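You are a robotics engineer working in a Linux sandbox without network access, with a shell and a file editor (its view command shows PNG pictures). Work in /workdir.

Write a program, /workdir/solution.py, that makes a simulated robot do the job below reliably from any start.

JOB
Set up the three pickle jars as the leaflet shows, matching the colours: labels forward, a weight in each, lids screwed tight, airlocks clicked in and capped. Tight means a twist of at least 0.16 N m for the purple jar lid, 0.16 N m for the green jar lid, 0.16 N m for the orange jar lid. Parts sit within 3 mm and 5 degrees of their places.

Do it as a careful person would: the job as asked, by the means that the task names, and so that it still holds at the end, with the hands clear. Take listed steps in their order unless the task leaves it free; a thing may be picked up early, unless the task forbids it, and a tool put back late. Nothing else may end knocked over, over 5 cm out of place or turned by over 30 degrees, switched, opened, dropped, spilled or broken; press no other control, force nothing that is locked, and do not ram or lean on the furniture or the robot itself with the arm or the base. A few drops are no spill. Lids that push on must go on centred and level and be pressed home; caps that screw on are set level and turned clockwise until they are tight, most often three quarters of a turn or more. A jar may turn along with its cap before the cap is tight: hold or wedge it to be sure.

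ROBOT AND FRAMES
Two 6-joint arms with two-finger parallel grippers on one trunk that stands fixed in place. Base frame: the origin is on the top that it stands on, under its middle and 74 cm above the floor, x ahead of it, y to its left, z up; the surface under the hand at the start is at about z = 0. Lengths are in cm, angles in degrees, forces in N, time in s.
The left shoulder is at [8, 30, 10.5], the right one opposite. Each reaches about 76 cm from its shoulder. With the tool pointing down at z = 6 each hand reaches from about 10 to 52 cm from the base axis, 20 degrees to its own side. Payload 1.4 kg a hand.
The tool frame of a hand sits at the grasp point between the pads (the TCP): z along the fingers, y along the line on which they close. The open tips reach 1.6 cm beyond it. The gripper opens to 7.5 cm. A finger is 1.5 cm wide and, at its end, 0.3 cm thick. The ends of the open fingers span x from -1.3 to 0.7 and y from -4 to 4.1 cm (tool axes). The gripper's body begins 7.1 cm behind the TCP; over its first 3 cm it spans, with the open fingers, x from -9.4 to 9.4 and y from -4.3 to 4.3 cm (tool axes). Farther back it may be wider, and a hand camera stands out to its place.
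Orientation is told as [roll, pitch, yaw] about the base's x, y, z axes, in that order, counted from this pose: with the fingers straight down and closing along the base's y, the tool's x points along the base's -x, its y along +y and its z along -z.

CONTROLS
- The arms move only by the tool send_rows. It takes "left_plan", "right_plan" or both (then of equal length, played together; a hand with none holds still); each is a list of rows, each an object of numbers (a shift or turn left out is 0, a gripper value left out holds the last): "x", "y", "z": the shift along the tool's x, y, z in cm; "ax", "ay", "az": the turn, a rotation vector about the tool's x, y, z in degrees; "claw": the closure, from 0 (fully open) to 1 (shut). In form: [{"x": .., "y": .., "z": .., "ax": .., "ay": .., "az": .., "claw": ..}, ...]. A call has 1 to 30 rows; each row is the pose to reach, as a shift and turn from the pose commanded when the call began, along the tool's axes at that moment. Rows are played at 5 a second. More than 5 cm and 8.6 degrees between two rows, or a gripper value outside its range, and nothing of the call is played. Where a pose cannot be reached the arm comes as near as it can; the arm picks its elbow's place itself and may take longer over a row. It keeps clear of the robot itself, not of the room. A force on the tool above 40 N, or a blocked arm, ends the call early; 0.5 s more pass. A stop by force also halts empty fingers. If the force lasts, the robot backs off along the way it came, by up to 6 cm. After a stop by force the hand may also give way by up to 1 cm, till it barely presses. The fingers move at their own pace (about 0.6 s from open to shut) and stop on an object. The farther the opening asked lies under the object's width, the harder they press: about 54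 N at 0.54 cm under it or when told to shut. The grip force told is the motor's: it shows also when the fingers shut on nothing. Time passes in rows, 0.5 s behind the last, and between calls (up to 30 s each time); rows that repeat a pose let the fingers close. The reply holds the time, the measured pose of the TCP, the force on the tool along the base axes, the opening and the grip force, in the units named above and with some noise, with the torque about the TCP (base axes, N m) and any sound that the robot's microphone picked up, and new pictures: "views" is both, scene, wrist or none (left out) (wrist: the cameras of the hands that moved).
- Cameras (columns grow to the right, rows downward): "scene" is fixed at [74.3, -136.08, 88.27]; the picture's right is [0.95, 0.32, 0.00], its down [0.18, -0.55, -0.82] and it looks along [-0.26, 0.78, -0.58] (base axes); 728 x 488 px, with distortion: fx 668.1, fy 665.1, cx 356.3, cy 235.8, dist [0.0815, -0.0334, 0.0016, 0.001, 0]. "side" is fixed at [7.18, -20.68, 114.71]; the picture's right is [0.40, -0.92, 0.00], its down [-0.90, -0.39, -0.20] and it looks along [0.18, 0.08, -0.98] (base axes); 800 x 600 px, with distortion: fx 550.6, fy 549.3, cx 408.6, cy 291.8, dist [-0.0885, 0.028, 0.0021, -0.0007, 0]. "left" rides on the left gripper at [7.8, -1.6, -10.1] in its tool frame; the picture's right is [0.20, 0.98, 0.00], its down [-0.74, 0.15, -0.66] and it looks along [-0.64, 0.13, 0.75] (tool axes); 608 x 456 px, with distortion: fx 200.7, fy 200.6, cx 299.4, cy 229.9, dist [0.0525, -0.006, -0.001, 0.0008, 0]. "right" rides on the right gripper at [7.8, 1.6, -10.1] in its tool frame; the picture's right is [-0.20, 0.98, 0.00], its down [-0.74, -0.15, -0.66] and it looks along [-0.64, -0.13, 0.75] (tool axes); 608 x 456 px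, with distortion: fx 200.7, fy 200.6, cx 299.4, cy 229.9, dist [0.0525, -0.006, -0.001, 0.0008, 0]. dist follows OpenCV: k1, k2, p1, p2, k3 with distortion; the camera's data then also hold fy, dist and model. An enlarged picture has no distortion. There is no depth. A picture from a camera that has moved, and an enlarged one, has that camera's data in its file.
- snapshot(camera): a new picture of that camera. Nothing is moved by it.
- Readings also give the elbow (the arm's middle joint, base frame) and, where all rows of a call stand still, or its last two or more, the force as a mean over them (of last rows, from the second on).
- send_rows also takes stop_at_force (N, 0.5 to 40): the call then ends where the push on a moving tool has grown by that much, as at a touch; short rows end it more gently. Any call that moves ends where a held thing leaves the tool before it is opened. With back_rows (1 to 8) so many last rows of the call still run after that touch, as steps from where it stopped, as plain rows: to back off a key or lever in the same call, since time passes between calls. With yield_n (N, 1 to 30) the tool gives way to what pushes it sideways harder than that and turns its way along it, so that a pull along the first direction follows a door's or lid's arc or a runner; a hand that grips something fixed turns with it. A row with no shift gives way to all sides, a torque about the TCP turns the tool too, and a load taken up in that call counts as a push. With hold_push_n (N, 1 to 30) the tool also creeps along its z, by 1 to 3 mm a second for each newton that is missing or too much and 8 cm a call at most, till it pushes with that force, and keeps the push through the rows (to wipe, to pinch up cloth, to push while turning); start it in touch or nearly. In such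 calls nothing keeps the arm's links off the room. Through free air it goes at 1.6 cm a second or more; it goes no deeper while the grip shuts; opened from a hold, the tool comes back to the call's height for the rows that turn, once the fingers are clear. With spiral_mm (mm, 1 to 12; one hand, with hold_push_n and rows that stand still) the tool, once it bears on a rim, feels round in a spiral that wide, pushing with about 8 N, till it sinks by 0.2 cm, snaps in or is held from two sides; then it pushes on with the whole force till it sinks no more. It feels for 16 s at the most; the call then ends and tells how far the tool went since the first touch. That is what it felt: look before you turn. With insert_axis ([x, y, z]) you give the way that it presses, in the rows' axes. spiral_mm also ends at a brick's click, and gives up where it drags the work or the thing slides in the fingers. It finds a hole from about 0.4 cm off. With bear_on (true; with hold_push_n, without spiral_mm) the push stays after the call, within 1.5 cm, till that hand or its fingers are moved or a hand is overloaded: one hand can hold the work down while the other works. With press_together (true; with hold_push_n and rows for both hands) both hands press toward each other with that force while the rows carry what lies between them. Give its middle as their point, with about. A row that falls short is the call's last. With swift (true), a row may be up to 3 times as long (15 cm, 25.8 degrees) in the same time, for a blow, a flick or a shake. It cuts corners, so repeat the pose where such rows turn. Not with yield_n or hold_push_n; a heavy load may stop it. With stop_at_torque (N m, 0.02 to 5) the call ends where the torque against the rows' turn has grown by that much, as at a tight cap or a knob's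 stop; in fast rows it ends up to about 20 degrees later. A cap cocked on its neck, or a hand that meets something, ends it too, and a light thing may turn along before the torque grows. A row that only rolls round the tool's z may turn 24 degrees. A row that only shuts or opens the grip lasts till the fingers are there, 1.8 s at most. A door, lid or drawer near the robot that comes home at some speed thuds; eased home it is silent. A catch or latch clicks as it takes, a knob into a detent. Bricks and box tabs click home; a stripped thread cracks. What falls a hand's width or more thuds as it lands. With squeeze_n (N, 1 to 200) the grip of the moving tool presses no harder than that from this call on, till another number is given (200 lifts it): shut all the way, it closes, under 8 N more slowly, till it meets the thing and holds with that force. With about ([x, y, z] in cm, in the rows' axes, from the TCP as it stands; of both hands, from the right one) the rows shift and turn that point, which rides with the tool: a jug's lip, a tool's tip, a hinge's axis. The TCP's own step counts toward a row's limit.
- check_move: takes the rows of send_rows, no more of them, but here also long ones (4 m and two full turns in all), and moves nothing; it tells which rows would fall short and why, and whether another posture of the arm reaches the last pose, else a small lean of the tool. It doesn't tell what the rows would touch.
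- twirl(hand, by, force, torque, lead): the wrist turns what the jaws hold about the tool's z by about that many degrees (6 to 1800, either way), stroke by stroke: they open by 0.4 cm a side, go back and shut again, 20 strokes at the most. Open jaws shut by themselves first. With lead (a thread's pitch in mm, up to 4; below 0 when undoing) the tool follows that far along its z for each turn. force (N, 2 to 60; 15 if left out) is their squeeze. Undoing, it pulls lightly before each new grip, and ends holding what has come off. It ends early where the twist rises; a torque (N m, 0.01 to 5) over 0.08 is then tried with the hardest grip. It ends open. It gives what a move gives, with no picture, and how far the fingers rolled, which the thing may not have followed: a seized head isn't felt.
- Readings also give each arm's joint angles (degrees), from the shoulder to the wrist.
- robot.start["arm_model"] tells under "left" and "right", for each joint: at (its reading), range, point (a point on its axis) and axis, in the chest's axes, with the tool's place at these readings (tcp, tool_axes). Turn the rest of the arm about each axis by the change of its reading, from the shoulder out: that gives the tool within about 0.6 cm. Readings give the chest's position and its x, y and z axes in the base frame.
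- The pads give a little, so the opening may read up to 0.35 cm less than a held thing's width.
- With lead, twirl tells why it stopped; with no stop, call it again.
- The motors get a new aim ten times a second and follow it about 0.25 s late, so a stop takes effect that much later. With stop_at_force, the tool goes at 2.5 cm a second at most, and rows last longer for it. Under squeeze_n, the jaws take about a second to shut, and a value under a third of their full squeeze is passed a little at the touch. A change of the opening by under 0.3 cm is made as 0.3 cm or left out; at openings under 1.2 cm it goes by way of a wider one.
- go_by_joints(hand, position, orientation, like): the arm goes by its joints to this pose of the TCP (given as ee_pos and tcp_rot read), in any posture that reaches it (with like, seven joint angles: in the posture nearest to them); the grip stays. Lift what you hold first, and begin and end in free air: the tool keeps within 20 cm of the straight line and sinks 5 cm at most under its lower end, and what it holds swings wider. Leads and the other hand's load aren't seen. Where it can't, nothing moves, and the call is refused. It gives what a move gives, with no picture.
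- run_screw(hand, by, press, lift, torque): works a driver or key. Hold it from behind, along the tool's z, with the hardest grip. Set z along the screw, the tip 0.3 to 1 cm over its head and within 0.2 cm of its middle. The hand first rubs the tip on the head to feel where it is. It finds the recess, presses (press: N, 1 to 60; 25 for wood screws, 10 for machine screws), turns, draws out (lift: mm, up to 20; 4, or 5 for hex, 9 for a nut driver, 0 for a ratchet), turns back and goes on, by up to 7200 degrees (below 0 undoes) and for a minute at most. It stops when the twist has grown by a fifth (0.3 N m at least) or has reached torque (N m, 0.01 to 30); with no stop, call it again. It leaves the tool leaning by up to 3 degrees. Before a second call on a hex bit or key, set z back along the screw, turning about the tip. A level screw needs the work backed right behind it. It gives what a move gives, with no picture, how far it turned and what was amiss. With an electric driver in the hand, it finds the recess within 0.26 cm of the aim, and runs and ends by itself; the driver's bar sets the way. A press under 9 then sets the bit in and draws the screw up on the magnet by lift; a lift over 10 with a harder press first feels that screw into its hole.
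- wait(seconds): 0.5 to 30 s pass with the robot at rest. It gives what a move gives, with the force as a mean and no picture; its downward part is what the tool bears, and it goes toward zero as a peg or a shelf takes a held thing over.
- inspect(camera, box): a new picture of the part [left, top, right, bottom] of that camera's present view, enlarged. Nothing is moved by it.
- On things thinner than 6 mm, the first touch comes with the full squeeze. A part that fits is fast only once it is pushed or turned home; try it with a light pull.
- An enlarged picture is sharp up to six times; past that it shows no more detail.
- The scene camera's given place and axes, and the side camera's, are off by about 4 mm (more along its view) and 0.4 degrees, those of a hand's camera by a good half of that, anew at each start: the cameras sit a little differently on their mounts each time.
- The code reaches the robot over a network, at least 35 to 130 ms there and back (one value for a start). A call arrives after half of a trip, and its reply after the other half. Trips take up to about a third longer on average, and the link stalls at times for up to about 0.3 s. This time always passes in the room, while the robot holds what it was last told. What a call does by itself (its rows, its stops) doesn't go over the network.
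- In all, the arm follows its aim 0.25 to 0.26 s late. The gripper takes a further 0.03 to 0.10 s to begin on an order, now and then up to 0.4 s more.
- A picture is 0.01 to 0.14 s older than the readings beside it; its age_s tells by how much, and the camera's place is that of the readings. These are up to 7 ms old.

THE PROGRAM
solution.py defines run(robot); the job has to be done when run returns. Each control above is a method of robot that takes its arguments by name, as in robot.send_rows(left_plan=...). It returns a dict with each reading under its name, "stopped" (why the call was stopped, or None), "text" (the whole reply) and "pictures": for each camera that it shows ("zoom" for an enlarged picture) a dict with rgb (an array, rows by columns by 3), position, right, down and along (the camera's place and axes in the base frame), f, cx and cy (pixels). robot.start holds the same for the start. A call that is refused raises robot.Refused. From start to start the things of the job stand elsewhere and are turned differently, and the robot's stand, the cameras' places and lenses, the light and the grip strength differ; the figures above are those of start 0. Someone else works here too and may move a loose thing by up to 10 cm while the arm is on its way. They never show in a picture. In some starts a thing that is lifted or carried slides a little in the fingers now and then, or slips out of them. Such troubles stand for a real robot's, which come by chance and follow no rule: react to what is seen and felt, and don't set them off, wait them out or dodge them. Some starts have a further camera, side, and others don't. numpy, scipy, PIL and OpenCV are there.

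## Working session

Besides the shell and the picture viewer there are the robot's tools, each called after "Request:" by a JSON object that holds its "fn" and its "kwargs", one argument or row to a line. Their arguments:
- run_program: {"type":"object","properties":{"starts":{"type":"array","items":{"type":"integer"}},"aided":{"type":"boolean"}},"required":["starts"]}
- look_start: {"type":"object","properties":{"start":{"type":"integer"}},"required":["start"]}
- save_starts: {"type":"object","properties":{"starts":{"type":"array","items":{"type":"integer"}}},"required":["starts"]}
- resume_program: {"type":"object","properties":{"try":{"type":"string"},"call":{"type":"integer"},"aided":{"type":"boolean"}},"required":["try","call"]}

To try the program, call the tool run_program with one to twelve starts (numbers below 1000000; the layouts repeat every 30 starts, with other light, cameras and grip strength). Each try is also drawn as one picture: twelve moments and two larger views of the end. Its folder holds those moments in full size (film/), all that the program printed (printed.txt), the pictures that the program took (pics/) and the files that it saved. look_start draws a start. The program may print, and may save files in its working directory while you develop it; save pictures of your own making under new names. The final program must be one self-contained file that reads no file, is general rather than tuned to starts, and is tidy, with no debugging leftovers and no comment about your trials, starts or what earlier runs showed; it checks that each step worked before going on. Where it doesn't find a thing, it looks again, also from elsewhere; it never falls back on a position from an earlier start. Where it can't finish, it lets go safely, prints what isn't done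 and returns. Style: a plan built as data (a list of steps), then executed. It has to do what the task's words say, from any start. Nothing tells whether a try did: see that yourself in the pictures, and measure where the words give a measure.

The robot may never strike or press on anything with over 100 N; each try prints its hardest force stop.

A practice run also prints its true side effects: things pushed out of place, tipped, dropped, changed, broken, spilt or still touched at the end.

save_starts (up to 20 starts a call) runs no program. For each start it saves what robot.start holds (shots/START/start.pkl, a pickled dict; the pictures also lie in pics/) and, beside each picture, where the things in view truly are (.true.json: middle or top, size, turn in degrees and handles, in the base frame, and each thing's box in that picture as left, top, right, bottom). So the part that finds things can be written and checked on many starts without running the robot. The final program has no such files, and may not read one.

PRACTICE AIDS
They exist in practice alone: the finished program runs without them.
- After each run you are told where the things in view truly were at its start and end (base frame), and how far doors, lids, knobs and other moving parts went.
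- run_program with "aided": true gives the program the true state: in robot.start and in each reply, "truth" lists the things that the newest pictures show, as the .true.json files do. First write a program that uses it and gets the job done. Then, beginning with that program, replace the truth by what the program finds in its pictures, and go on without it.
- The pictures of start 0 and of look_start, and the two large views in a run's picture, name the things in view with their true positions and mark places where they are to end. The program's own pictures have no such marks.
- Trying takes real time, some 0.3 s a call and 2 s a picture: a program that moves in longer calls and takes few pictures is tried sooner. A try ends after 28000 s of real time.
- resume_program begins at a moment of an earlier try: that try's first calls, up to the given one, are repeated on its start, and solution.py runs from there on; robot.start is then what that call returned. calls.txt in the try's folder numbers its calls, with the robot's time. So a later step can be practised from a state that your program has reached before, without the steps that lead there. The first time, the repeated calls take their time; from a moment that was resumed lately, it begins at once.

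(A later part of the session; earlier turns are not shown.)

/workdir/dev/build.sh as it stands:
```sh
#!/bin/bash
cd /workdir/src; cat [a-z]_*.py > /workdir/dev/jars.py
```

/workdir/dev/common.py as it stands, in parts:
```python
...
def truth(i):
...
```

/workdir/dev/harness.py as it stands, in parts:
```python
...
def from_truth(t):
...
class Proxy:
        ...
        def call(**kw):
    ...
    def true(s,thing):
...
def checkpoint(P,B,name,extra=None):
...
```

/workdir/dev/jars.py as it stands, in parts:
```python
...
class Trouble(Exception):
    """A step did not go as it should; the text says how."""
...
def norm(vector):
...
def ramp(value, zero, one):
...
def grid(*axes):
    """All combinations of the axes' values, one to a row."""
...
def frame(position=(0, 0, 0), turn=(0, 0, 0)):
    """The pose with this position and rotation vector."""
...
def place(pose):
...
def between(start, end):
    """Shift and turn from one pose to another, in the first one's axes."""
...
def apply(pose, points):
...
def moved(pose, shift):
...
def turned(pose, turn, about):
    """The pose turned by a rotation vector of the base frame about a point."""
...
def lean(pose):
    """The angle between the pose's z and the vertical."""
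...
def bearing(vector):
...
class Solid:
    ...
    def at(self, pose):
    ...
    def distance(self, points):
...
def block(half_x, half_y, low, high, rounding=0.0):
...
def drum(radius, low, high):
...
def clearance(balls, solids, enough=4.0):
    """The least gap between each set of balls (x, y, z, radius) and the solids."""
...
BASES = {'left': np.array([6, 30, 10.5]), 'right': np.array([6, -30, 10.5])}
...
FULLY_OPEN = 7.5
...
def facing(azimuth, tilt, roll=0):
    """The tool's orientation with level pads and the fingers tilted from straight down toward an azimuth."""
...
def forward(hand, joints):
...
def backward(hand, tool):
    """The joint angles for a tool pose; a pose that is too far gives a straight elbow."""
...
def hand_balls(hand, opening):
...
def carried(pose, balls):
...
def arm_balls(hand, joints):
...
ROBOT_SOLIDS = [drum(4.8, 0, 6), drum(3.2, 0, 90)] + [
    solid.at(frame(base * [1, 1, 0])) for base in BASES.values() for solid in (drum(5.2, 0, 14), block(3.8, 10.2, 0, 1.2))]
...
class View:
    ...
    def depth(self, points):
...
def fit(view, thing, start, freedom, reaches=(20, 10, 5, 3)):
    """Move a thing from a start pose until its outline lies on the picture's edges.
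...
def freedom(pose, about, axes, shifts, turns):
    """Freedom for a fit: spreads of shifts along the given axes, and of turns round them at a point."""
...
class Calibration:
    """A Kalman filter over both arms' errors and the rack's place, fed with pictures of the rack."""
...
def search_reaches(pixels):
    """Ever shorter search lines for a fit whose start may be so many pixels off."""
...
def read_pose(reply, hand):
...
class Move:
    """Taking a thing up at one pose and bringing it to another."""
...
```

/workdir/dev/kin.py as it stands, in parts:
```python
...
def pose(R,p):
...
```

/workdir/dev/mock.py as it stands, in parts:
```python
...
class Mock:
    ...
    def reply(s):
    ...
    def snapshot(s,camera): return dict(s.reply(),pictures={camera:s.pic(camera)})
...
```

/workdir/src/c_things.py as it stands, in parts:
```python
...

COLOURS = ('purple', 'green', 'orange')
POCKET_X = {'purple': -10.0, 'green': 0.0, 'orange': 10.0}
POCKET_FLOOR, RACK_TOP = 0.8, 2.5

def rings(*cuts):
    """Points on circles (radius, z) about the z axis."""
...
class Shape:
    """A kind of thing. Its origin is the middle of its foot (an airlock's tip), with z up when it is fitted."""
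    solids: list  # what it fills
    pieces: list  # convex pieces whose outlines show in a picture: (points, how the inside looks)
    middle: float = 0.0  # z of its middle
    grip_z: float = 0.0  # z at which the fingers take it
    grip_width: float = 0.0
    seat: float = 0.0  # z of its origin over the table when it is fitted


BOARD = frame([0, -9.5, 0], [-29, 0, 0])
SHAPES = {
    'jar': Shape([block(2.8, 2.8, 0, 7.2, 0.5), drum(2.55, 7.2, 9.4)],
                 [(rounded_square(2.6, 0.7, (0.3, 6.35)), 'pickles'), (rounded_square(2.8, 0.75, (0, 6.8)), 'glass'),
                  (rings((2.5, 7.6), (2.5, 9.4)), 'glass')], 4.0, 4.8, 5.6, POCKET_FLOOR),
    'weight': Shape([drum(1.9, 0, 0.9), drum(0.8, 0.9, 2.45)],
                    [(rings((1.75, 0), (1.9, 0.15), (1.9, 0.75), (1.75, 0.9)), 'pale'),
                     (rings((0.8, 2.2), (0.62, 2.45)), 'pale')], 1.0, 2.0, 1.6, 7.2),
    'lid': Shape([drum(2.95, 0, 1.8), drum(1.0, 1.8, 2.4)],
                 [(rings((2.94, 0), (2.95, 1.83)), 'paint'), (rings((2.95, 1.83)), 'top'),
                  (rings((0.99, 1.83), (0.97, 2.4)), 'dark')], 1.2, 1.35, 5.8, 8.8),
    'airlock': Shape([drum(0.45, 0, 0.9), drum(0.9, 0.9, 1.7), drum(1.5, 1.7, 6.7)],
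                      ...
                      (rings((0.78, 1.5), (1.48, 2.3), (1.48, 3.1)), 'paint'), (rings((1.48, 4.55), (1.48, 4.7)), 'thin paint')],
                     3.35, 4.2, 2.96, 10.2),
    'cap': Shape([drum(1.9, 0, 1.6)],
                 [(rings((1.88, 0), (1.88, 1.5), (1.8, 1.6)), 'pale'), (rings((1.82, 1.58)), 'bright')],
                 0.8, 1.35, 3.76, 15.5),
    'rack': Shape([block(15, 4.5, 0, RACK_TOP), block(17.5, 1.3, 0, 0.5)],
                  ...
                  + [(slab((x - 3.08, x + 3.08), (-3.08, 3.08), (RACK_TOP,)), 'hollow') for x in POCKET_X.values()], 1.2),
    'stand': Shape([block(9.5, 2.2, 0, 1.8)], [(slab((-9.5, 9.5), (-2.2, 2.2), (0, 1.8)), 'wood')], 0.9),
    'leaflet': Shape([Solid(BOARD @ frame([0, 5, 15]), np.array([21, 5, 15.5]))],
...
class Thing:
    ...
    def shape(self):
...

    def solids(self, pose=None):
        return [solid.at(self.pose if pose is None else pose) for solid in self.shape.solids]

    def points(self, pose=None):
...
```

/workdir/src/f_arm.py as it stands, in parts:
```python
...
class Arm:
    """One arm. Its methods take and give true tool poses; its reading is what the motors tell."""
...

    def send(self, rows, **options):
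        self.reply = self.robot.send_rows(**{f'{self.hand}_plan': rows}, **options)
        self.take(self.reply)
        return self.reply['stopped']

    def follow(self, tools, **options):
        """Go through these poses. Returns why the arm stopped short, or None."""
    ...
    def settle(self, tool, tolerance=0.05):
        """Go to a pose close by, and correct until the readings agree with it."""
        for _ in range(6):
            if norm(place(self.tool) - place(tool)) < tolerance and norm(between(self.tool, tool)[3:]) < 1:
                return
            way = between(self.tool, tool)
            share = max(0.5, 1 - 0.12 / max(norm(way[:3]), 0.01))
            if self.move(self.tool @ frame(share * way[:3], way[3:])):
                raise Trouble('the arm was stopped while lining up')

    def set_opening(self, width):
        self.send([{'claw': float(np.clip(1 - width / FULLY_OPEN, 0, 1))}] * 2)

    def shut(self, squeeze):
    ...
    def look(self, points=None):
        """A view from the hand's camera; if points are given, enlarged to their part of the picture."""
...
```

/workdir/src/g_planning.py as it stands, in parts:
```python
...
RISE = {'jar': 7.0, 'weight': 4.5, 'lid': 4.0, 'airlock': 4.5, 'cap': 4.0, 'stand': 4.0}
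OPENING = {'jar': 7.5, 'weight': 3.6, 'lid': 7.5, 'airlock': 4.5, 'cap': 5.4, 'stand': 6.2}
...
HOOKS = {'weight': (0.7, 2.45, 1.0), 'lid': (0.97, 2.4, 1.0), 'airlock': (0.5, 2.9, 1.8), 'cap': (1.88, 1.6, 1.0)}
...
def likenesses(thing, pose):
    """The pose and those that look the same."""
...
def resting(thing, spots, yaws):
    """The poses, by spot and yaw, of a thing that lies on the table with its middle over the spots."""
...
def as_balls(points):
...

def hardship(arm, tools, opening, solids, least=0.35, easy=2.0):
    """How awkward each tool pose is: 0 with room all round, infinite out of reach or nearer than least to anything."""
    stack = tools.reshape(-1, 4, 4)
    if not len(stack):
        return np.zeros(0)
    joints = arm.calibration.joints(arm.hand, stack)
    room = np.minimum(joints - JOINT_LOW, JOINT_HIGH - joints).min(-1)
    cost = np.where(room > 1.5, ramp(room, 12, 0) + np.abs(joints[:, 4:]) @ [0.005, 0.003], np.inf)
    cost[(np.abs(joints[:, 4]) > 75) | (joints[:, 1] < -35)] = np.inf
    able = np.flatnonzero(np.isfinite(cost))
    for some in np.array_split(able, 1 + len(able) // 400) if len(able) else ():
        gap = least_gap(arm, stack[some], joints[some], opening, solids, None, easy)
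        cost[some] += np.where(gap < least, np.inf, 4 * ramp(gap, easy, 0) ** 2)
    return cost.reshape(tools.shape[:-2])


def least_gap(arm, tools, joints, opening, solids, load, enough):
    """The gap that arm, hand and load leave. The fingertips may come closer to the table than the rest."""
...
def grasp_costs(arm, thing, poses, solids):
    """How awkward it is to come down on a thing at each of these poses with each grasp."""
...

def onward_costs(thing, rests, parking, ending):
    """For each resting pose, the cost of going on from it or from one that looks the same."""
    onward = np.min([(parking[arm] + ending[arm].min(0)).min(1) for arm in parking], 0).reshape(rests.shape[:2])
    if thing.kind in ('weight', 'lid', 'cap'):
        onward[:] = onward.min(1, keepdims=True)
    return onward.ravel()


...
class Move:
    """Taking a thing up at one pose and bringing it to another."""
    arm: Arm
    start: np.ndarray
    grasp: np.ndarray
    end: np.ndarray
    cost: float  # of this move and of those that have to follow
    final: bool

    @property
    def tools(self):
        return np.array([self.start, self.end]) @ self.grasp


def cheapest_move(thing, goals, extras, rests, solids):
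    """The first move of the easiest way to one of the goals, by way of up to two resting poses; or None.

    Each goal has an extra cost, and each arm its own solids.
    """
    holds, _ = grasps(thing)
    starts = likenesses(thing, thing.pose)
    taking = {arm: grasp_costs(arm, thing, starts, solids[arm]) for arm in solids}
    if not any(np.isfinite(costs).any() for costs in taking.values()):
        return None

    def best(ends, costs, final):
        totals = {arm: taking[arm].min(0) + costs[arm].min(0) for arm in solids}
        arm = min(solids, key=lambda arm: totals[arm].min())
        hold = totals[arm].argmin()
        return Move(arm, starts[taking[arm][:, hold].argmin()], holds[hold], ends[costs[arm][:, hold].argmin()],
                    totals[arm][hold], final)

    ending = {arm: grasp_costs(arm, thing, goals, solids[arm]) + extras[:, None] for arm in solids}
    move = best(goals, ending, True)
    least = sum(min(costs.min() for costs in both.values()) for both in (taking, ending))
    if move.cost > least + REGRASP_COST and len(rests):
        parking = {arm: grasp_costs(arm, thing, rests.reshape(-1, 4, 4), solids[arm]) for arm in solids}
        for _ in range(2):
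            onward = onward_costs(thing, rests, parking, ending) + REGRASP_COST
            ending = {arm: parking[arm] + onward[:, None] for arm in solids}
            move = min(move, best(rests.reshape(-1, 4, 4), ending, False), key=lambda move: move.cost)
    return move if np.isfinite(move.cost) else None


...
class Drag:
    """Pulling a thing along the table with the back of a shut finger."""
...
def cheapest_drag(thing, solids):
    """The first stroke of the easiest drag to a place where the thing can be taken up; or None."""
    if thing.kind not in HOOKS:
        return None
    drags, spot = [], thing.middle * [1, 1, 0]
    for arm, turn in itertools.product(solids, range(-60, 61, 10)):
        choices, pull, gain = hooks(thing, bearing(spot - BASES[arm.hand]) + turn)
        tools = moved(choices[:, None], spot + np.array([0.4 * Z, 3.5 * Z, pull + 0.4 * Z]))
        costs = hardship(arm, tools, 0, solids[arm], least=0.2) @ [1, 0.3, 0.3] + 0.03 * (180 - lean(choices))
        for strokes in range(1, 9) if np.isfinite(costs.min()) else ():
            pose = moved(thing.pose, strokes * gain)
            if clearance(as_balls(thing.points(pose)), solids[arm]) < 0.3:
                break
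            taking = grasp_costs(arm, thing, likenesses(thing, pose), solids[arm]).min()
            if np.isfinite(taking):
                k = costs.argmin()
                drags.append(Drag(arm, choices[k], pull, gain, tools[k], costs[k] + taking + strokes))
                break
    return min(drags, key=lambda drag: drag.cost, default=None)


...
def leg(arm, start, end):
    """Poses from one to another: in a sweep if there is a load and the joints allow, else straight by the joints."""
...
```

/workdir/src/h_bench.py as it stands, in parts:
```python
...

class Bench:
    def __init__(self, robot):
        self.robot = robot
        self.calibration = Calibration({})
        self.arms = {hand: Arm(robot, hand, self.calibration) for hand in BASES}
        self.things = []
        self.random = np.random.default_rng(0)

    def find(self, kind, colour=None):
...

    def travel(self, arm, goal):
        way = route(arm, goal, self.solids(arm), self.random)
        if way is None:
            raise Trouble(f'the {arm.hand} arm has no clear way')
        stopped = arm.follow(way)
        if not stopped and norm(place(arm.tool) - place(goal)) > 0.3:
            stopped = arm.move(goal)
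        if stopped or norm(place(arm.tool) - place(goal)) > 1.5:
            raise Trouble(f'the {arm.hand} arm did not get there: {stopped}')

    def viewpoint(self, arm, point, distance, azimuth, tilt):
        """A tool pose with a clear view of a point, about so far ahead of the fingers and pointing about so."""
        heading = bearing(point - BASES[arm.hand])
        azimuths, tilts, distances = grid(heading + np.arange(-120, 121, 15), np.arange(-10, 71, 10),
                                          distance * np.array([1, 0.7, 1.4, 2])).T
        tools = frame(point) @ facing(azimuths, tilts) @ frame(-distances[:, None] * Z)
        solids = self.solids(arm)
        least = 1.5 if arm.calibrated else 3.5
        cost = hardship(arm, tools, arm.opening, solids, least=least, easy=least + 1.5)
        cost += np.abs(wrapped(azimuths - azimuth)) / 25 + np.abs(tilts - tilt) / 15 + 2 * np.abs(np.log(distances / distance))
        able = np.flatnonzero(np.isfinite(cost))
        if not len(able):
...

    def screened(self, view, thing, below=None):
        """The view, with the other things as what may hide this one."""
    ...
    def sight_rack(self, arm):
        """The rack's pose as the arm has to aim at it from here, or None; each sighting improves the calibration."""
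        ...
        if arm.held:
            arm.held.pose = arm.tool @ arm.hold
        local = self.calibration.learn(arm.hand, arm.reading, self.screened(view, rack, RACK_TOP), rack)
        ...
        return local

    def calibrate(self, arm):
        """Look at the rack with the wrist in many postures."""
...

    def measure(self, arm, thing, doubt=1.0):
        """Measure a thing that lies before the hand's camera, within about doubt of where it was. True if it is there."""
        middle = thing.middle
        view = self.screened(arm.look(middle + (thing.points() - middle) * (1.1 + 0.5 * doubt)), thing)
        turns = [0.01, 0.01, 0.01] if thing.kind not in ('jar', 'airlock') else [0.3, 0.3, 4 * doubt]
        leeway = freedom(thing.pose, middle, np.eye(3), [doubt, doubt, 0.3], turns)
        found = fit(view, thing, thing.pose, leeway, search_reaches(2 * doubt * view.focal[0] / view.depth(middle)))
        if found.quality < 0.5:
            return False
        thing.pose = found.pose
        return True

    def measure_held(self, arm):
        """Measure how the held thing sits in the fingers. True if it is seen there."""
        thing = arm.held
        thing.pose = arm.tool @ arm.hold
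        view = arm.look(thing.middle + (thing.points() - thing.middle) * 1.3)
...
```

```bash
cd /workdir/src && python - <<'E'
import re
s=open('f_arm.py').read()
s=s.replace('''    def send(self, rows, **options):''','''    @property
    def load(self):
        """The pose of the held thing."""
        return self.tool @ self.hold

    def pushing(self, force):
        """Options that keep a push straight down through a call."""
        return {'hold_push_n': force, 'insert_axis': (-self.reading[2, :3]).tolist()}

    def send(self, rows, **options):''')
s=s.replace('''        for _ in range(6):
            if norm(place(self.tool) - place(tool)) < tolerance and norm(between(self.tool, tool)[3:]) < 1:
                return
            way = between(self.tool, tool)
            share = max(0.5, 1 - 0.12 / max(norm(way[:3]), 0.01))
            if self.move(self.tool @ frame(share * way[:3], way[3:])):
                raise Trouble('the arm was stopped while lining up')
''','''        for attempt in range(6):
            way = between(self.tool, tool)
            if norm(way[:3]) < tolerance and norm(way[3:]) < 1:
                return
            if attempt > 1 and norm(way[:3]) > 0.7:
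                raise Trouble(f'the {self.hand} hand is held back')
            share = max(0.5, 1 - 0.12 / max(norm(way[:3]), 0.01))
            if self.move(self.tool @ frame(share * way[:3], way[3:]), 0.7):
                raise Trouble(f'the {self.hand} hand was stopped: {self.reply["stopped"]}')

    def press(self, force, rows=6, **options):
        return self.send([{}] * rows, **self.pushing(force), **options)

    def withdraw(self, way):
        """Move off by a shift, also after a push that has left the arm strained."""
        goal = moved(self.tool, way)
        stopped = self.move(goal)
        if not stopped and norm(place(self.tool) - place(goal)) > 0.4:
            stopped = self.move(goal)
        return stopped
''')
s=s.replace('''        self.send([{'claw': float(np.clip(1 - width / FULLY_OPEN, 0, 1))}] * 2)
''','''        if abs(self.opening - width) > 0.15:
            self.send([{'claw': float(np.clip(1 - width / FULLY_OPEN, 0, 1))}] * 2)
''')
open('f_arm.py','w').write(s)

s=open('c_things.py').read()
s=s.replace('''    seat: float = 0.0  # z of its origin over the table when it is fitted
''','''    seat: float = 0.0  # z of its origin over the table when it is fitted
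    entry: float = 0.0  # how far above its seat it begins to go in
''')
s=s.replace("4.0, 4.8, 5.6, POCKET_FLOOR),","4.0, 4.8, 5.6, POCKET_FLOOR, 1.7),")
s=s.replace("1.0, 2.0, 1.6, 7.2),","1.0, 2.0, 1.6, 7.2, 3.0),")
s=s.replace("1.2, 1.35, 5.8, 8.8),","1.2, 1.35, 5.8, 8.8, 1.4),")
s=s.replace("3.35, 4.2, 2.96, 10.2),","3.35, 4.2, 2.96, 10.2, 1.0),")
s=s.replace("0.8, 1.35, 3.76, 15.5),","0.8, 1.35, 3.76, 15.5, 1.4),")
s=s.replace("'wood')], 0.9),","'wood')], 0.9, 1.35, 4.4),")
s=s.replace("COLOURS = ('purple', 'green', 'orange')\n","COLOURS = ('purple', 'green', 'orange')\nPARTS = ('jar', 'weight', 'lid', 'airlock', 'cap')\n")
s=s.replace('''    def solids(self, pose=None):''','''    @property
    def loose(self):
        return self.kind in (*PARTS, 'stand') and not self.pocket

    def solids(self, pose=None):''')
open('c_things.py','w').write(s)

s=open('h_bench.py').read()
a=s.index('class Bench:'); b=s.index('    def travel(')
s=s[:a]+'''def parked(hand, outward):
    """The tool's pose with the arm drawn in and turned so far away from the other."""
    return forward(hand, np.array([outward if hand == 'left' else -outward, -20, 100, 75, 0, 0.0]))


def fence_round(points, margin):
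    """Walls at a margin round points of the table."""
    corners = cv2.convexHull(np.float32(points[:, :2]))
    corners = np.pad(cv2.approxPolyDP(corners, 3, True)[:, 0], ((0, 0), (0, 1)))
    return [block(200, 20, 0, 100).at(frame(corner, bearing(onward - corner) * Z) @ frame(-(20 + margin) * Y))
            for corner, onward in zip(corners, np.roll(corners, -1, 0))]


class Bench:
    def __init__(self, robot):
        self.robot = robot
        self.calibration = Calibration({})
        self.arms = {hand: Arm(robot, hand, self.calibration) for hand in BASES}
        self.things = []
        self.walls = []
        self.random = np.random.default_rng(0)

    def find(self, kind, colour=None):
        return [thing for thing in self.things if thing.kind == kind and colour in (None, thing.colour)]

    def besides(self, *things):
        return [other for other in self.things if other not in things]

    def other(self, arm):
        return next(other for other in self.arms.values() if other is not arm)

    def fence_in(self):
        """The room's walls are not measured: the arms stay over the part of the table that is in use."""
        known = [thing.middle[None] for thing in self.things] + [place(arm.tool)[None] for arm in self.arms.values()]
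        self.walls = fence_round(np.vstack(known + [base + rings((9, 0)) for base in BASES.values()]), 13)

    def solids(self, arm, things=None):
        """All that an arm has to keep clear of: as it is now, or among the given things with the other arm parked."""
        other = self.other(arm)
        tool = other.tool if things is None else parked(other.hand, PARKING)
        balls = np.vstack([arm_balls(other.hand, backward(other.hand, tool)), carried(tool, np.array([(-1, 0, -8, 11.0)]))])
        return (ROBOT_SOLIDS + self.walls + [drum(radius, -radius, radius).at(frame(middle)) for *middle, radius in balls]
                + solids_of(self.besides(arm.held) if things is None else things))

'''+s[b:]
s=s.replace('''def parked(''','''PARKING = 50


def parked(''')
s=s.replace('''    def viewpoint(''','''    def park(self, arm, outward=PARKING):
        if norm(place(arm.tool) - place(parked(arm.hand, outward))) > 3:
            self.travel(arm, parked(arm.hand, outward))

    def engage(self, arm):
        """Get an arm ready for work: the other one out of the way, and its own errors known."""
        self.park(self.other(arm))
        if not arm.calibrated:
            self.calibrate(arm)

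    def viewpoint(''')
a=s.index('    def measure(')
b=s.index('    def measure_held(')
s=s[:a]+'''    def measure(self, arm, thing, doubt=1.0):
        """Measure a thing that lies within about doubt of where it was. Returns its pose as the arm has to aim at it, or None."""
        middle = thing.middle
        view = self.screened(arm.look(middle + (thing.points() - middle) * (1.1 + 0.5 * doubt)), thing)
        turns = [0.3, 0.3, 4 * doubt] if thing.kind in ('jar', 'airlock', 'stand') else [0.01] * 3
        leeway = freedom(thing.pose, middle, np.eye(3), [doubt, doubt, 0.3], turns)
        found = fit(view, thing, thing.pose, leeway, search_reaches(2 * doubt * view.focal[0] / view.depth(middle)))
        if found.quality < 0.4:
            return None
        thing.pose = found.pose
        thing.pose = moved(found.pose, (middle - thing.middle) * Z)
        return found.pose

'''+s[b:]
s=s.replace("arm.held.pose = arm.tool @ arm.hold","arm.held.pose = arm.load").replace("thing.pose = arm.tool @ arm.hold","thing.pose = arm.load")
open('h_bench.py','w').write(s)
s=open('c_things.py').read()
s=s.rstrip('\n')+'''


def solids_of(things):
    return [solid for thing in things for solid in thing.solids()]


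'''
open('c_things.py','w').write(s)
E
cat > j_handling.py <<'E'
# ---------------------------------------------------------------- taking things up and bringing them somewhere

SQUEEZE = {'jar': 50, 'weight': 40, 'lid': 40, 'airlock': 40, 'cap': 20, 'stand': 40}


class Handler(Finder):
    def __init__(self, robot):
        super().__init__(robot)
        self.under_way = []  # things for which others are being cleared away
        self.stand_place = None  # where the stand stood, if it has been moved

    def rests(self, thing, others):
        """Poses, by spot and yaw, amid the things and so on the table, in which a thing has room all round."""
        amid = cv2.convexHull(np.float32([other.middle[:2] for other in self.things] + [base[:2] for base in BASES.values()]))
        spots = np.array([spot for spot in grid(np.arange(8, 70, 4), np.arange(-72, 72, 4))
                          if cv2.pointPolygonTest(amid, tuple(spot), True) > 0])
        poses = resting(thing, spots, np.arange(0, 360, 30.0))
        room = clearance(as_balls(apply(poses, thing.points(np.eye(4)))), ROBOT_SOLIDS + solids_of(others))
        return poses[np.argsort(-np.median(room, 1))[:max(12, (room.min(1) > 3).sum())]], 1.5

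    def next_move(self, thing, goals, extras, others):
        """The next move that brings a thing nearer to one of the goals among these other things, or None."""
        taken = clearance(as_balls(apply(goals, thing.points(np.eye(4)))), solids_of(other for other in others if other.loose))
        solids = {arm: self.solids(arm, others) for arm in self.arms.values()}
        return cheapest_move(thing, goals, np.where(taken < 0.3, np.inf, extras), self.rests(thing, others), solids)

    def bring(self, thing, goals, extras=0.0):
        """Take a thing up so that it can go to one of the goals. Returns the move that has begun."""
        for _ in range(20):
            move = self.next_move(thing, goals, extras, self.besides(thing))
            if move is None:
                self.get_at(thing, goals, extras)
            elif self.pick(thing, move):
                if move.final:
                    return move
                self.put_down(move)
        raise Trouble(f'the {thing} could not be taken up')

    def approach(self, arm, thing, hover, opening):
        """Go to a pose over a thing and measure it. Returns its pose, or None if it is not where it was."""
        self.engage(arm)
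        arm.set_opening(opening)
        self.travel(arm, hover)
        before = thing.pose @ frame(thing.shape.middle * Z)
        seen = self.measure(arm, thing)
        if seen is None:
            self.look_for(thing)
            return None
        change = between(before, thing.pose @ frame(thing.shape.middle * Z))
        return seen if norm(change[:3]) < 1.0 and norm(change[3:]) < 6 else None

    def pick(self, thing, move):
        """Take a thing and lift it. False if that has to be planned anew."""
        arm, rise = move.arm, RISE[thing.kind] * Z
        thing.pose = move.start
        seen = self.approach(arm, thing, moved(move.tools[0], rise), OPENING[thing.kind])
        if seen is None:
            return False
        arm.settle(moved(seen @ move.grasp, rise), 0.2)
        seen = self.measure(arm, thing, 0.4)
        if seen is None:
            return False
        arm.settle(moved(seen @ move.grasp, 0.5 * Z), 0.4)
        arm.settle(seen @ move.grasp, 0.15)
        arm.shut(SQUEEZE[thing.kind])
        if abs(arm.opening - thing.shape.grip_width + 0.1) > 0.4:
            arm.set_opening(OPENING[thing.kind])
            arm.withdraw(rise)
            return False
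        arm.held, arm.hold = thing, np.linalg.inv(arm.tool) @ seen
        arm.hold[1, 3] -= place(arm.hold @ frame(thing.shape.grip_z * Z))[1]
        arm.withdraw(3 * Z)
        self.check_grip(arm)
        return True

    def check_grip(self, arm):
        if arm.opening < arm.held.shape.grip_width - 0.7:
            raise Trouble(f'the {arm.held} has slipped out of the fingers')
        self.measure_held(arm)

    def lower(self, arm, pose, height, tolerance=0.06):
        """Bring the held thing to a height over a pose close by."""
        arm.settle(moved(pose @ np.linalg.inv(arm.hold), height * Z), tolerance)

    def let_go(self, arm, way):
        thing = arm.held
        thing.pose, arm.held = arm.load, None
        arm.set_opening(min(OPENING[thing.kind], thing.shape.grip_width + (0.6 if thing.kind == 'weight' else 1.6)))
        arm.withdraw(way)

    def put_down(self, move):
        arm, thing = move.arm, move.arm.held
        self.travel(arm, moved(move.tools[1], 3 * Z))
        self.check_grip(arm)
        self.lower(arm, move.end, 0.5, 0.25)
        arm.press(2)
        self.let_go(arm, RISE[thing.kind] * Z)
        thing.pose = move.end
        self.measure(arm, thing)

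    def get_at(self, thing, goals, extras):
        """Drag a thing that cannot be taken up where it lies, or clear away something that is in the way."""
        ends = np.array([thing.middle, place(goals[0])])
        near = sorted((other for other in self.besides(thing, *self.under_way) if other.loose),
                      key=lambda other: min(solid.distance(ends).min() for solid in other.solids()))
        for away in [[]] + [[other] for other in near[:5]] + [near[:count] for count in (2, 3, 5, len(near))]:
            others = self.besides(thing, *away)
            action = (away and self.next_move(thing, goals, extras, others)
                      or cheapest_drag(thing, {arm: self.solids(arm, others) for arm in self.arms.values()}))
            if action:
                return self.clear_for(thing, action, away) if away else self.drag(thing, action)
        raise Trouble(f'the {thing} is out of reach')

    def clear_for(self, thing, action, blockers):
        """Set aside the one of the blockers that is most in the way of an action."""
        arm, tools = action.arm, action.tools
        needed = np.concatenate([carried(tools, hand_balls(arm.hand, FULLY_OPEN)), arm_balls(arm.hand, backward(arm.hand, tools))], 1)
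        needed = np.vstack([*needed, as_balls(thing.points())])
        blocker = min(blockers, key=lambda other: clearance(needed, other.solids(), 20))
        rests = self.rests(blocker, self.besides(blocker)).reshape(-1, 4, 4)
        gaps = np.array([clearance(needed, blocker.solids(rest), 6) for rest in rests])
        if blocker.kind == 'stand' and self.stand_place is None:
            self.stand_place = blocker.pose
        self.under_way.append(thing)
        try:
            extras = np.where(gaps < 2, np.inf, 6 - gaps + 0.03 * norm(place(rests) - blocker.middle))
            self.put_down(self.bring(blocker, rests, extras))
        finally:
            self.under_way.pop()

    def drag(self, thing, drag):
        arm = drag.arm
        seen = self.approach(arm, thing, drag.tools[1], 0)
        if seen is None:
            return
        hook = moved(drag.hook, thing.middle * [1, 1, 0] + (place(seen) - place(thing.pose)))
        arm.settle(moved(hook, 1.2 * Z), 0.25)
        arm.press(2)
        arm.move(moved(arm.tool, drag.pull), 0.3, **arm.pushing(2))
        arm.withdraw(4 * Z)
        thing.pose = moved(thing.pose, drag.gain)
        if self.measure(arm, thing, 1.5) is None:
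            self.look_for(thing)


E
cat > i_finder.py <<'E'
class Finder(Bench):
    def survey(self):
        pass

    def look_for(self, thing):
        pass

    def review(self):
        pass


E
cat > k_job.py <<'E'
# ---------------------------------------------------------------- the job

class Job(Handler):
    def seat(self, kind, colour, rack=None):
        rack = self.calibration.rack() if rack is None else rack
        return rack @ frame([POCKET_X[colour], 0, SHAPES[kind].seat])

    def fitted(self, kind, colour):
        return next((thing for thing in self.find(kind) if thing.pocket == colour), None)

    def entries(self, thing, colour):
        """The poses from which a part goes into its seat."""
        return likenesses(thing, moved(self.seat(thing.kind, colour), (thing.shape.entry + 0.5) * Z))

    def order(self):
        """The pockets, beginning with the one that the others would stand in front of."""
        return sorted(COLOURS, key=lambda colour: -min(norm(place(self.seat('jar', colour)) - base) for base in BASES.values()))

    def in_its_turn(self, thing, colour):
        """The other things as they will stand when a part's turn comes."""
        turns = list(itertools.product(PARTS, self.order()))
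        before = turns[:turns.index((thing.kind, colour))]
        return ([Thing(kind, pocket, self.seat(kind, pocket), pocket) for kind, pocket in before]
                + [other for other in self.besides(thing) if (other.kind, other.colour) not in before
                   and other.kind not in PARTS[:PARTS.index(thing.kind)]])

    def lay_out(self):
        """Fetch the parts that would be hard to reach once the jars stand in the rack."""
        for thing in sorted((thing for thing in self.things if thing.kind in PARTS and thing.loose),
                            key=lambda thing: min(norm(thing.middle - base) for base in BASES.values())):
            colour = thing.colour or self.order()[-1]
            solids = {arm: self.solids(arm, self.in_its_turn(thing, colour)) for arm in self.arms.values()}
            if taking_cost(thing, solids) < 5:
                continue
            rests = self.rests(thing, self.besides(thing))
            parking = {arm: grasp_costs(arm, thing, rests.reshape(-1, 4, 4), solids[arm]) for arm in solids}
            ending = {arm: grasp_costs(arm, thing, self.entries(thing, colour), solids[arm]) for arm in solids}
            self.put_down(self.bring(thing, rests.reshape(-1, 4, 4), onward_costs(thing, rests, parking, ending)))

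    def fetch(self, kind, colour):
        """Bring a part over its seat. Returns the arm, and the seat as that arm has to aim at it."""
        parts = [thing for thing in self.find(kind) if thing.loose and thing.colour in (None, colour)]
        thing = min(parts, key=lambda thing: taking_cost(thing, {
            arm: self.solids(arm, self.besides(thing)) for arm in self.arms.values()}))
        move = self.bring(thing, self.entries(thing, colour))
        arm, in_rack = move.arm, np.linalg.inv(self.calibration.rack()) @ moved(move.end, -(thing.shape.entry + 0.5) * Z)
        self.travel(arm, moved(move.tools[1], 1.5 * Z))
        for _ in range(2):
            self.check_grip(arm)
            rack = self.sight_rack(arm)
            seat = (self.calibration.rack() if rack is None else rack) @ in_rack
            if kind in ('airlock', 'cap'):
                lid = self.measure(arm, self.fitted('lid', colour), 0.4)
                if lid is not None:
                    seat = moved(seat, place(lid) - place(seat) + (thing.shape.seat - SHAPES['lid'].seat) * Z)
            self.lower(arm, seat, thing.shape.entry + 0.6)
        return arm, seat

    def leave(self, arm, colour, way):
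        thing = arm.held
        self.let_go(arm, way)
        thing.pose, thing.pocket = self.seat(thing.kind, colour), colour

    def seat_jar(self, colour):
        arm, seat = self.fetch('jar', colour)
        self.lower(arm, seat, 0.5, 0.2)
        arm.press(3)
        self.leave(arm, colour, 7 * Z)

    def add_weight(self, colour):
        arm, seat = self.fetch('weight', colour)
        self.lower(arm, seat, 0.5, 0.15)
        arm.press(1.5)
        self.leave(arm, colour, 5 * Z)

    def stroke(self, arm, lid, point):
        """The tool poses of the longest clockwise turn about a point on the lid."""
        azimuths = bearing(point - BASES[arm.hand]) + np.arange(60, -61, -5)
        strokes = []
        for tilt in (20, 25, 15, 30, 35, 40, 45):
            tools = frame(point) @ facing(azimuths, tilt) @ frame(-Z)
            easy = hardship(arm, tools, FULLY_OPEN, self.solids(arm, self.besides(lid))) < 3
            strokes += [np.array(list(run)) for fine, run in itertools.groupby(tools, lambda _, flags=iter(easy): next(flags)) if fine]
        return max(strokes, key=lambda tools: min(len(tools), 19))

    def screw_lid(self, colour):
        arm, seat = self.fetch('lid', colour)
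        lid = arm.held
        self.lower(arm, seat, 1.1, 0.15)
        arm.press(3)
        lid.pose, arm.held = arm.load, None
        point = place(seat) + (lid.shape.grip_z + 0.8) * Z
        total, stops = 0, 0
        for _ in range(30):
            arm.set_opening(7.2)
            tools = self.stroke(arm, lid, point - min(0.8, total / 900) * Z)
            arm.follow(leg(arm, arm.tool, tools[0]))
            arm.settle(tools[0], 0.15)
            arm.shut(30)
            start = arm.tool
            stopped = arm.follow(turned(start, np.outer(-5 * np.arange(1, len(tools)), Z), point), stop_at_torque=0.3, **arm.pushing(3))
            angle = norm(between(start, arm.tool)[3:])
            total += angle
            if stopped and angle < 5:
                break
        arm.held, arm.hold = lid, np.linalg.inv(arm.tool) @ lid.pose
        self.leave(arm, colour, 4 * Z)

    def click_airlock(self, colour):
        arm, seat = self.fetch('airlock', colour)
        self.lower(arm, seat, 1.1)
        arm.press(28, 15)
        self.leave(arm, colour, 7 * Z)

    def push_cap(self, colour):
        arm, seat = self.fetch('cap', colour)
        self.lower(arm, seat, 1.4)
        arm.press(28, 15)
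        self.leave(arm, colour, 4 * Z)
E
python - <<'E'
s=open('j_handling.py').read()
s=s.replace('''        poses = resting(thing, spots, np.arange(0, 360, 30.0))
        room = clearance(as_balls(apply(poses, thing.points(np.eye(4)))), ROBOT_SOLIDS + solids_of(others))
        return poses[np.argsort(-np.median(room, 1))[:max(12, (room.min(1) > 3).sum())]], 1.5
''','''        poses = resting(thing, spots, np.arange(0, 360, 30.0))
        room = room_round(thing, poses, ROBOT_SOLIDS + solids_of(others))
        return poses[np.argsort(-room.max(1))[:max(12, (room.max(1) > 3.5).sum())]]
''')
s=s.replace('''        taken = clearance(as_balls(apply(goals, thing.points(np.eye(4)))), solids_of(other for other in others if other.loose))
''','')
s=s.replace('np.where(taken < 0.3, np.inf, extras)','extras')
s=s.replace('in which a thing has room all round.','at the spots where a thing has room.')
open('j_handling.py','w').write(s)
s=open('g_planning.py').read()
s=s.replace('''def hardship(''','''def room_round(thing, poses, solids):
    return clearance(as_balls(apply(poses, thing.points(np.eye(4)))), solids)


def hardship(''')
s=s.replace('''def onward_costs(''','''def placing_costs(arm, thing, poses, solids):
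    """The same for bringing the thing there, which takes room for the thing itself."""
    room = room_round(thing, poses, solids)
    return grasp_costs(arm, thing, poses, solids) + np.where(room < 0.3, np.inf, 3 * ramp(room, 3.5, 0))[:, None]


def taking_cost(thing, solids):
    return min(grasp_costs(arm, thing, likenesses(thing, thing.pose), solids[arm]).min() for arm in solids)


def onward_costs(''')
s=s.replace("ending = {arm: grasp_costs(arm, thing, goals, solids[arm]) + extras[:, None] for arm in solids}","ending = {arm: placing_costs(arm, thing, goals, solids[arm]) + np.reshape(extras, (-1, 1)) for arm in solids}")
s=s.replace("parking = {arm: grasp_costs(arm, thing, rests.reshape(-1, 4, 4), solids[arm]) for arm in solids}","parking = {arm: placing_costs(arm, thing, rests.reshape(-1, 4, 4), solids[arm]) for arm in solids}")
s=s.replace('''    if thing.kind not in HOOKS:
        return None''','''    if thing.kind not in HOOKS or np.isfinite(taking_cost(thing, solids)):
        return None''')
s=s.replace("if clearance(as_balls(thing.points(pose)), solids[arm]) < 0.3:","if room_round(thing, pose, solids[arm]) < 0.3:")
open('g_planning.py','w').write(s)
E
cd ..; dev/build.sh; python -c "import sys; sys.path.insert(0,'dev'); import jars"
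```

```text
(no output)
```

```bash
cd /workdir && cat > dev/mockjob.py <<'E'
import sys,time; sys.path.insert(0,'/workdir/dev')
from harness import *
from jars import *
import mock, common
def true_things(i):
    th=[]
    for t in common.truth(i):
        x=from_truth(t)
        if not any(o.kind==x.kind and o.colour==x.colour and norm(o.middle-x.middle)<1 for o in th): th.append(x)
    return th
class MockJob(Job):
    verbose=True
    def say(s,*a):
        if s.verbose: print(*a,flush=True)
    def measure(s,arm,thing,doubt=1.0): return thing.pose
    def measure_held(s,arm): return True
    def sight_rack(s,arm): return s.calibration.rack()
    def review(s): pass
    def pick(s,thing,move):
        move.arm.shut=lambda f,a=move.arm: a.set_opening(thing.shape.grip_width)
        s.say('   pick',thing,move.arm.hand,'cost %.1f'%move.cost,'final' if move.final else 'via',thing.middle,'->',place(move.end),'tilts',180-lean(move.tools)); s.picks+=1; s.worst=max(s.worst,move.cost)
        return super().pick(thing,move)
    def drag(s,thing,drag):
        s.say('   drag',thing,drag.arm.hand,'cost %.1f'%drag.cost,thing.middle,drag.gain); s.drags+=1
        return super().drag(thing,drag)
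    def clear_for(s,thing,action,blockers):
        s.say('   clear for',thing,[str(b) for b in blockers]); s.clears+=1
        return super().clear_for(thing,action,blockers)
    def screw_home(s,*a): pass
def setup(i,rack,extra=()):
    R=mock.Mock(i); B=MockJob(R); B.picks=B.drags=B.clears=B.worst=0
    B.things=true_things(i)+list(extra); B.calibration.state[-3:]=rack; B.things.append(Thing('rack',None,B.calibration.rack()))
    B.fence_in(); return R,B
if __name__=='__main__':
    R,B=setup(0,[40.6,-23.7,-45],[Thing('stand',None,frame([65.5,-41,0],-45*Z))])
    t=time.time(); B.engage(B.arms['right']); B.lay_out(); print('laid out',time.time()-t)
    for f in (B.seat_jar,B.add_weight,B.screw_lid,B.click_airlock,B.push_cap):
        for c in B.order(): print(f.__name__,c,R.calls,round(time.time()-t)); f(c)
E
python dev/mockjob.py
```

```text
Traceback (most recent call last):
  File "/workdir/dev/mockjob.py", line 36, in <module>
    t=time.time(); B.engage(B.arms['right']); B.lay_out(); print('laid out',time.time()-t)
                   ~~~~~~~~^^^^^^^^^^^^^^^^^
  File "/workdir/dev/jars.py", line 1097, in engage
    self.park(self.other(arm))
    ~~~~~~~~~^^^^^^^^^^^^^^^^^
  File "/workdir/dev/jars.py", line 1093, in park
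    self.travel(arm, parked(arm.hand, outward))
    ~~~~~~~~~~~^^^^^^^^^^^^^^^^^^^^^^^^^^^^^^^^
  File "/workdir/dev/jars.py", line 1084, in travel
    raise Trouble(f'the {arm.hand} arm has no clear way')
jars.Trouble: the left arm has no clear way
```

```bash
cd /workdir && python - <<'E'
import sys; sys.path.insert(0,'dev')
from mockjob import *
R,B=setup(0,[40.6,-23.7,-45],[Thing('stand',None,frame([65.5,-41,0],-45*Z))])
a=B.arms['left']
for w in B.walls: print(place(w.pose),bearing(w.pose[:3,0]))
for T in (a.tool,parked('left',50)):
    print(place(T),[least_gap(a,T[None],backward('left',T[None]),7.5,s,None,3) for s in (B.walls,ROBOT_SOLIDS,B.solids(a),[])])
E
```

```text
[100.36 -74.86  50.  ] 64.01561737060547
[108.79 -41.68  50.  ] 101.92214965820312
[93.39 14.94 50.  ] 128.04615783691406
[45.99 62.17 50.  ] 169.35694885253906
[-29.08  51.74  50.  ] -116.25000762939455
[-35.99  29.06  50.  ] -88.37303924560547
[-23.52 -59.73  50.  ] -42.71221923828125
[ 10.38 -85.24  50.  ] -13.311358451843262
[ 77.93 -93.58  50.  ] 25.924911499023438
[39.9  29.74 13.17] [array([1.13]), array([3.]), array([1.13]), array([3.])]
[20.28 47.02 21.85] [array([-3.7]), array([3.]), array([-3.7]), array([3.])]
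```

```bash
cd /workdir && python - <<'E'
s=open('src/h_bench.py').read()
s=s.replace("PARKING = 50","PARKING = 20")
s=s.replace("""        known = [thing.middle[None] for thing in self.things] + [place(arm.tool)[None] for arm in self.arms.values()]
        self.walls = fence_round(np.vstack(known + [base + rings((9, 0)) for base in BASES.values()]), 13)
""","""        known = [thing.middle for thing in self.things]
        for hand, base in BASES.items():
            known += [place(read_pose(self.robot.start, hand)), place(parked(hand, PARKING)), base + rings((9, 0))]
        self.walls = fence_round(np.vstack(known), 13)
""")
open('src/h_bench.py','w').write(s)
E
dev/build.sh; python dev/mockjob.py
```

```text
Traceback (most recent call last):
  File "/workdir/dev/mockjob.py", line 36, in <module>
    t=time.time(); B.engage(B.arms['right']); B.lay_out(); print('laid out',time.time()-t)
                   ~~~~~~~~^^^^^^^^^^^^^^^^^
  File "/workdir/dev/jars.py", line 1099, in engage
    self.park(self.other(arm))
    ~~~~~~~~~^^^^^^^^^^^^^^^^^
  File "/workdir/dev/jars.py", line 1095, in park
    self.travel(arm, parked(arm.hand, outward))
    ~~~~~~~~~~~^^^^^^^^^^^^^^^^^^^^^^^^^^^^^^^^
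  File "/workdir/dev/jars.py", line 1086, in travel
    raise Trouble(f'the {arm.hand} arm has no clear way')
jars.Trouble: the left arm has no clear way
```

```bash
cd /workdir && python - <<'E'
import sys; sys.path.insert(0,'dev')
from mockjob import *
R,B=setup(0,[40.6,-23.7,-45],[Thing('stand',None,frame([65.5,-41,0],-45*Z))])
a=B.arms['left']
for T in (a.tool,parked('left',20)):
    print(place(T),[least_gap(a,T[None],backward('left',T[None]),7.5,s,None,3) for s in (B.walls,ROBOT_SOLIDS,B.solids(a),[])])
    print(arm_balls('left',backward('left',T)))
print([(place(w.pose),round(bearing(w.pose[:3,0]))) for w in B.walls])
print(leg(a,a.tool,parked('left',20))[:,:3,3])
E
```

```text
[39.9  29.74 13.17] [array([1.13]), array([3.]), array([1.13]), array([3.])]
[[14.73 29.96 25.02  4.5 ]
 [16.83 29.96 29.55  4.5 ]
 [19.11 29.95 34.45  5.5 ]
 [25.07 29.92 35.11  3.8 ]
 [30.04 29.9  35.66  3.8 ]
 [35.01 29.88 36.2   3.8 ]
 [39.98 29.86 36.75  3.8 ]
 [44.17 29.84 37.21  3.8 ]
 [48.19 29.83 34.23  3.6 ]
 [50.21 29.82 29.84  3.7 ]
 [46.21 29.83 29.82  3.6 ]]
[26.87 37.6  21.85] [array([3.]), array([3.]), array([3.]), array([3.])]
[[ 2.74 28.81 25.54  4.5 ]
 [ 1.13 28.23 30.23  4.5 ]
 [-0.61 27.6  35.31  5.5 ]
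 [ 4.55 29.47 37.73  3.8 ]
 [ 8.85 31.04 39.74  3.8 ]
 [13.15 32.6  41.76  3.8 ]
 [17.45 34.17 43.78  3.8 ]
 [21.08 35.49 45.48  3.8 ]
 [25.68 37.16 44.45  3.6 ]
 [29.13 38.42 41.31  3.7 ]
 [25.72 37.18 39.62  3.6 ]]
[(array([100.36, -74.86,  50.  ]), 64), (array([108.79, -41.68,  50.  ]), 102), (array([93.39, 14.94, 50.  ]), 128), (array([56.94, 58.  , 50.  ]), 149), (array([26.3 , 70.59, 50.  ]), -179), (array([-29.08,  51.74,  50.  ]), -116), (array([-35.99,  29.06,  50.  ]), -88), (array([-23.52, -59.73,  50.  ]), -43), (array([ 10.38, -85.24,  50.  ]), -13), (array([ 77.93, -93.58,  50.  ]), 26)]
[[38.81 31.05 14.72]
 [37.58 32.26 16.13]
 [36.23 33.37 17.39]
 [34.79 34.37 18.51]
 [33.27 35.25 19.48]
 [31.7  36.01 20.3 ]
 [30.09 36.65 20.97]
 [28.48 37.18 21.48]
 [26.87 37.6  21.85]]
```

```bash
cd /workdir && python - <<'E'
s=open('src/h_bench.py').read()
s=s.replace("""            known += [place(read_pose(self.robot.start, hand)), place(parked(hand, PARKING)), base + rings((9, 0))]
""","""            known += [place(tool) + rings((5, 0)) for tool in (read_pose(self.robot.start, hand), parked(hand, PARKING))]
            known.append(base + rings((9, 0)))
""")
open('src/h_bench.py','w').write(s)
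E
dev/build.sh; python dev/mockjob.py
```

```text
   drag purple airlock right cost 9.6 [ 70.7 -60.4   1.5] [-2.33  2.34 -0.  ]
   drag purple airlock right cost 8.1 [ 68.37 -58.06   1.5 ] [-2.36  2.3  -0.  ]
   drag purple airlock right cost 7.0 [ 66.01 -55.76   1.5 ] [-2.4   2.26 -0.  ]
   drag purple airlock right cost 6.5 [ 63.6 -53.5   1.5] [-2.02  2.61 -0.  ]
   drag purple airlock right cost 5.3 [ 61.58 -50.89   1.5 ] [-2.09  2.55 -0.  ]
   pick purple airlock right cost 4.4 final [ 59.49 -48.34   1.5 ] -> [ 25.1  -38.33   1.48] tilts [34.46 34.  ]
   clear for orange airlock ['stand']
   pick stand right cost 3.4 final [ 65.5 -41.    0.9] -> [ 48. -52.   0.] tilts [40. 40.]
   drag orange airlock right cost 11.5 [ 76.5 -48.5   1.5] [-3.18 -0.87 -0.  ]
   drag orange airlock right cost 10.4 [ 73.32 -49.37   1.5 ] [-3.2 -0.8 -0. ]
   drag orange airlock right cost 8.8 [ 70.11 -50.17   1.5 ] [-3.22 -0.72 -0.  ]
   drag orange airlock right cost 7.5 [ 66.89 -50.88   1.5 ] [-3.24 -0.63 -0.  ]
   drag orange airlock right cost 6.4 [ 63.65 -51.52   1.5 ] [-3.25 -0.55 -0.  ]
   pick orange airlock right cost 4.0 final [ 60.4  -52.06   1.5 ] -> [ 14.33 -33.1    1.48] tilts [19.12 15.  ]
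laid out 14.328117609024048
seat_jar orange 97 14
   pick orange jar right cost 3.7 final [ 27.1 -27.2   4. ] -> [ 47.67 -30.77   3.  ] tilts [20. 20.]
seat_jar green 112 15
   pick green jar right cost 3.5 final [ 15.3 -13.6   4. ] -> [ 40.6 -23.7   3. ] tilts [20. 20.]
seat_jar purple 126 15
   pick purple jar right cost 3.8 final [ 8.  10.7  4. ] -> [ 33.53 -16.63   3.  ] tilts [20. 20.]
add_weight orange 140 15
   pick weight right cost 2.8 final [ 53.6 -46.8   1. ] -> [ 47.67 -30.77  10.7 ] tilts [20. 20.]
add_weight green 154 16
   pick weight right cost 2.9 final [ 38.  -55.8   1. ] -> [ 40.6 -23.7  10.7] tilts [20. 20.]
add_weight purple 168 16
   pick weight right cost 5.4 final [ 63.5 -63.9   1. ] -> [ 33.53 -16.63  10.7 ] tilts [51. 51.]
screw_lid orange 183 16
   pick orange lid right cost 2.8 final [26.4 -3.7  1.2] -> [ 47.67 -30.77  10.7 ] tilts [15. 15.]
screw_lid green 317 18
   pick green lid right cost 4.4 final [ 7.3 -6.1  1.2] -> [ 40.6 -23.7  10.7] tilts [30. 30.]
screw_lid purple 452 20
   pick purple lid right cost 2.6 final [39.6 -5.2  1.2] -> [ 33.53 -16.63  10.7 ] tilts [15. 15.]
click_airlock orange 585 21
   pick orange airlock right cost 2.9 final [ 16.   -36.     1.48] -> [ 47.67 -30.77  11.7 ] tilts [22. 68.]
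click_airlock green 601 21
   pick green airlock right cost 9.6 via [ 53.1 -20.4   1.5] -> [ 14.32 -10.9    1.48] tilts [27.61 27.  ]
   pick green airlock right cost 2.9 final [16.   -8.    1.48] -> [ 40.6 -23.7  11.7] tilts [15. 75.]
click_airlock purple 626 25
   pick purple airlock right cost 3.4 final [ 28.   -40.     1.48] -> [ 33.53 -16.63  11.7 ] tilts [15. 75.]
push_cap orange 641 25
   pick cap right cost 3.7 final [ 32.8 -49.    0.8] -> [ 47.67 -30.77  17.4 ] tilts [25. 25.]
push_cap green 657 26
   pick cap right cost 3.4 final [ 41.7 -39.    0.8] -> [ 40.6 -23.7  17.4] tilts [20. 20.]
push_cap purple 672 26
   pick cap right cost 3.9 final [ 63.4 -26.2   0.8] -> [ 33.53 -16.63  17.4 ] tilts [30. 30.]
```

```bash
cd /workdir && cat >> dev/harness.py <<'E'
def trace(P,cls,names):
    for name in names:
        def wrap(f,name):
            def g(s,*a,**k):
                def short(x):
                    if isinstance(x,J.Thing): return f'{x}@{x.middle}'
                    if isinstance(x,J.Arm): return x.hand
                    if isinstance(x,J.Move): return f'Move({x.arm.hand} cost {x.cost:.1f} {"final" if x.final else "via"} to {J.place(x.end)} tilts {180-J.lean(x.tools)})'
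                    if isinstance(x,J.Drag): return f'Drag({x.arm.hand} cost {x.cost:.1f} gain {x.gain} tilt {180-J.lean(x.hook):.0f})'
                    if isinstance(x,np.ndarray): return f'arr{x.shape}' if x.size>3 else str(x)
                    if isinstance(x,list): return str([short(y) for y in x])
                    return str(x)
                P.say('==',name,*map(short,a))
                try: return f(s,*a,**k)
                except J.Trouble as e: P.say('!!',name,e); raise
            return g
        setattr(cls,name,wrap(getattr(cls,name),name))
E
cat > dev/aided.py <<'E'
from harness import *
from jars import *
import common
class AidedJob(Job):
    def look_for(s,thing):
        P=s.robot; P.snapshot(camera='side'); t=P.true(thing)
        P.say('LOOK FOR',thing,t)
        if t: thing.pose=moved(from_truth(t).pose,np.array([0.5,0,0]))
    def leave(s,arm,colour,way):
        thing=arm.held; arm.look(); s.robot.say('TRUE before',s.robot.true(thing),'believed',place(arm.load))
        super().leave(arm,colour,way); arm.look(); s.robot.say('TRUE after',s.robot.true(thing))
def traced(P):
    hook(P); trace(P,Job,['pick','put_down','drag','clear_for','seat_jar','add_weight','screw_lid','click_airlock','push_cap','calibrate','park'])
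E
cat > solution.py <<'E'
import sys; sys.path.insert(0,'/workdir/dev')
from aided import *
def run(robot):
    P=Proxy(robot); traced(P); B=AidedJob(P)
    B.things=[from_truth(t) for t in common.truth(0)]
    B.calibration.state[-3:]=[40.6,-23.7,-45]
    B.things+=[Thing('rack',None,B.calibration.rack()),Thing('stand',None,frame([65.5,-41,0],-45*Z))]
    B.fence_in(); B.engage(B.arms['right']); checkpoint(P,B,'cal')
    B.lay_out(); checkpoint(P,B,'laid')
    for f in (B.seat_jar,B.add_weight,B.screw_lid):
        for c in B.order(): f(c)
        checkpoint(P,B,f.__name__)
E
python - <<'E'
s=open('/workdir/dev/harness.py').read()
s=s.replace("checkpoint(P,B,f.__name__)","")
s=s.replace("            return g\n        setattr","            g.__name__=name\n            return g\n        setattr")
open('/workdir/dev/harness.py','w').write(s)
E
```

```text
(no output)
```

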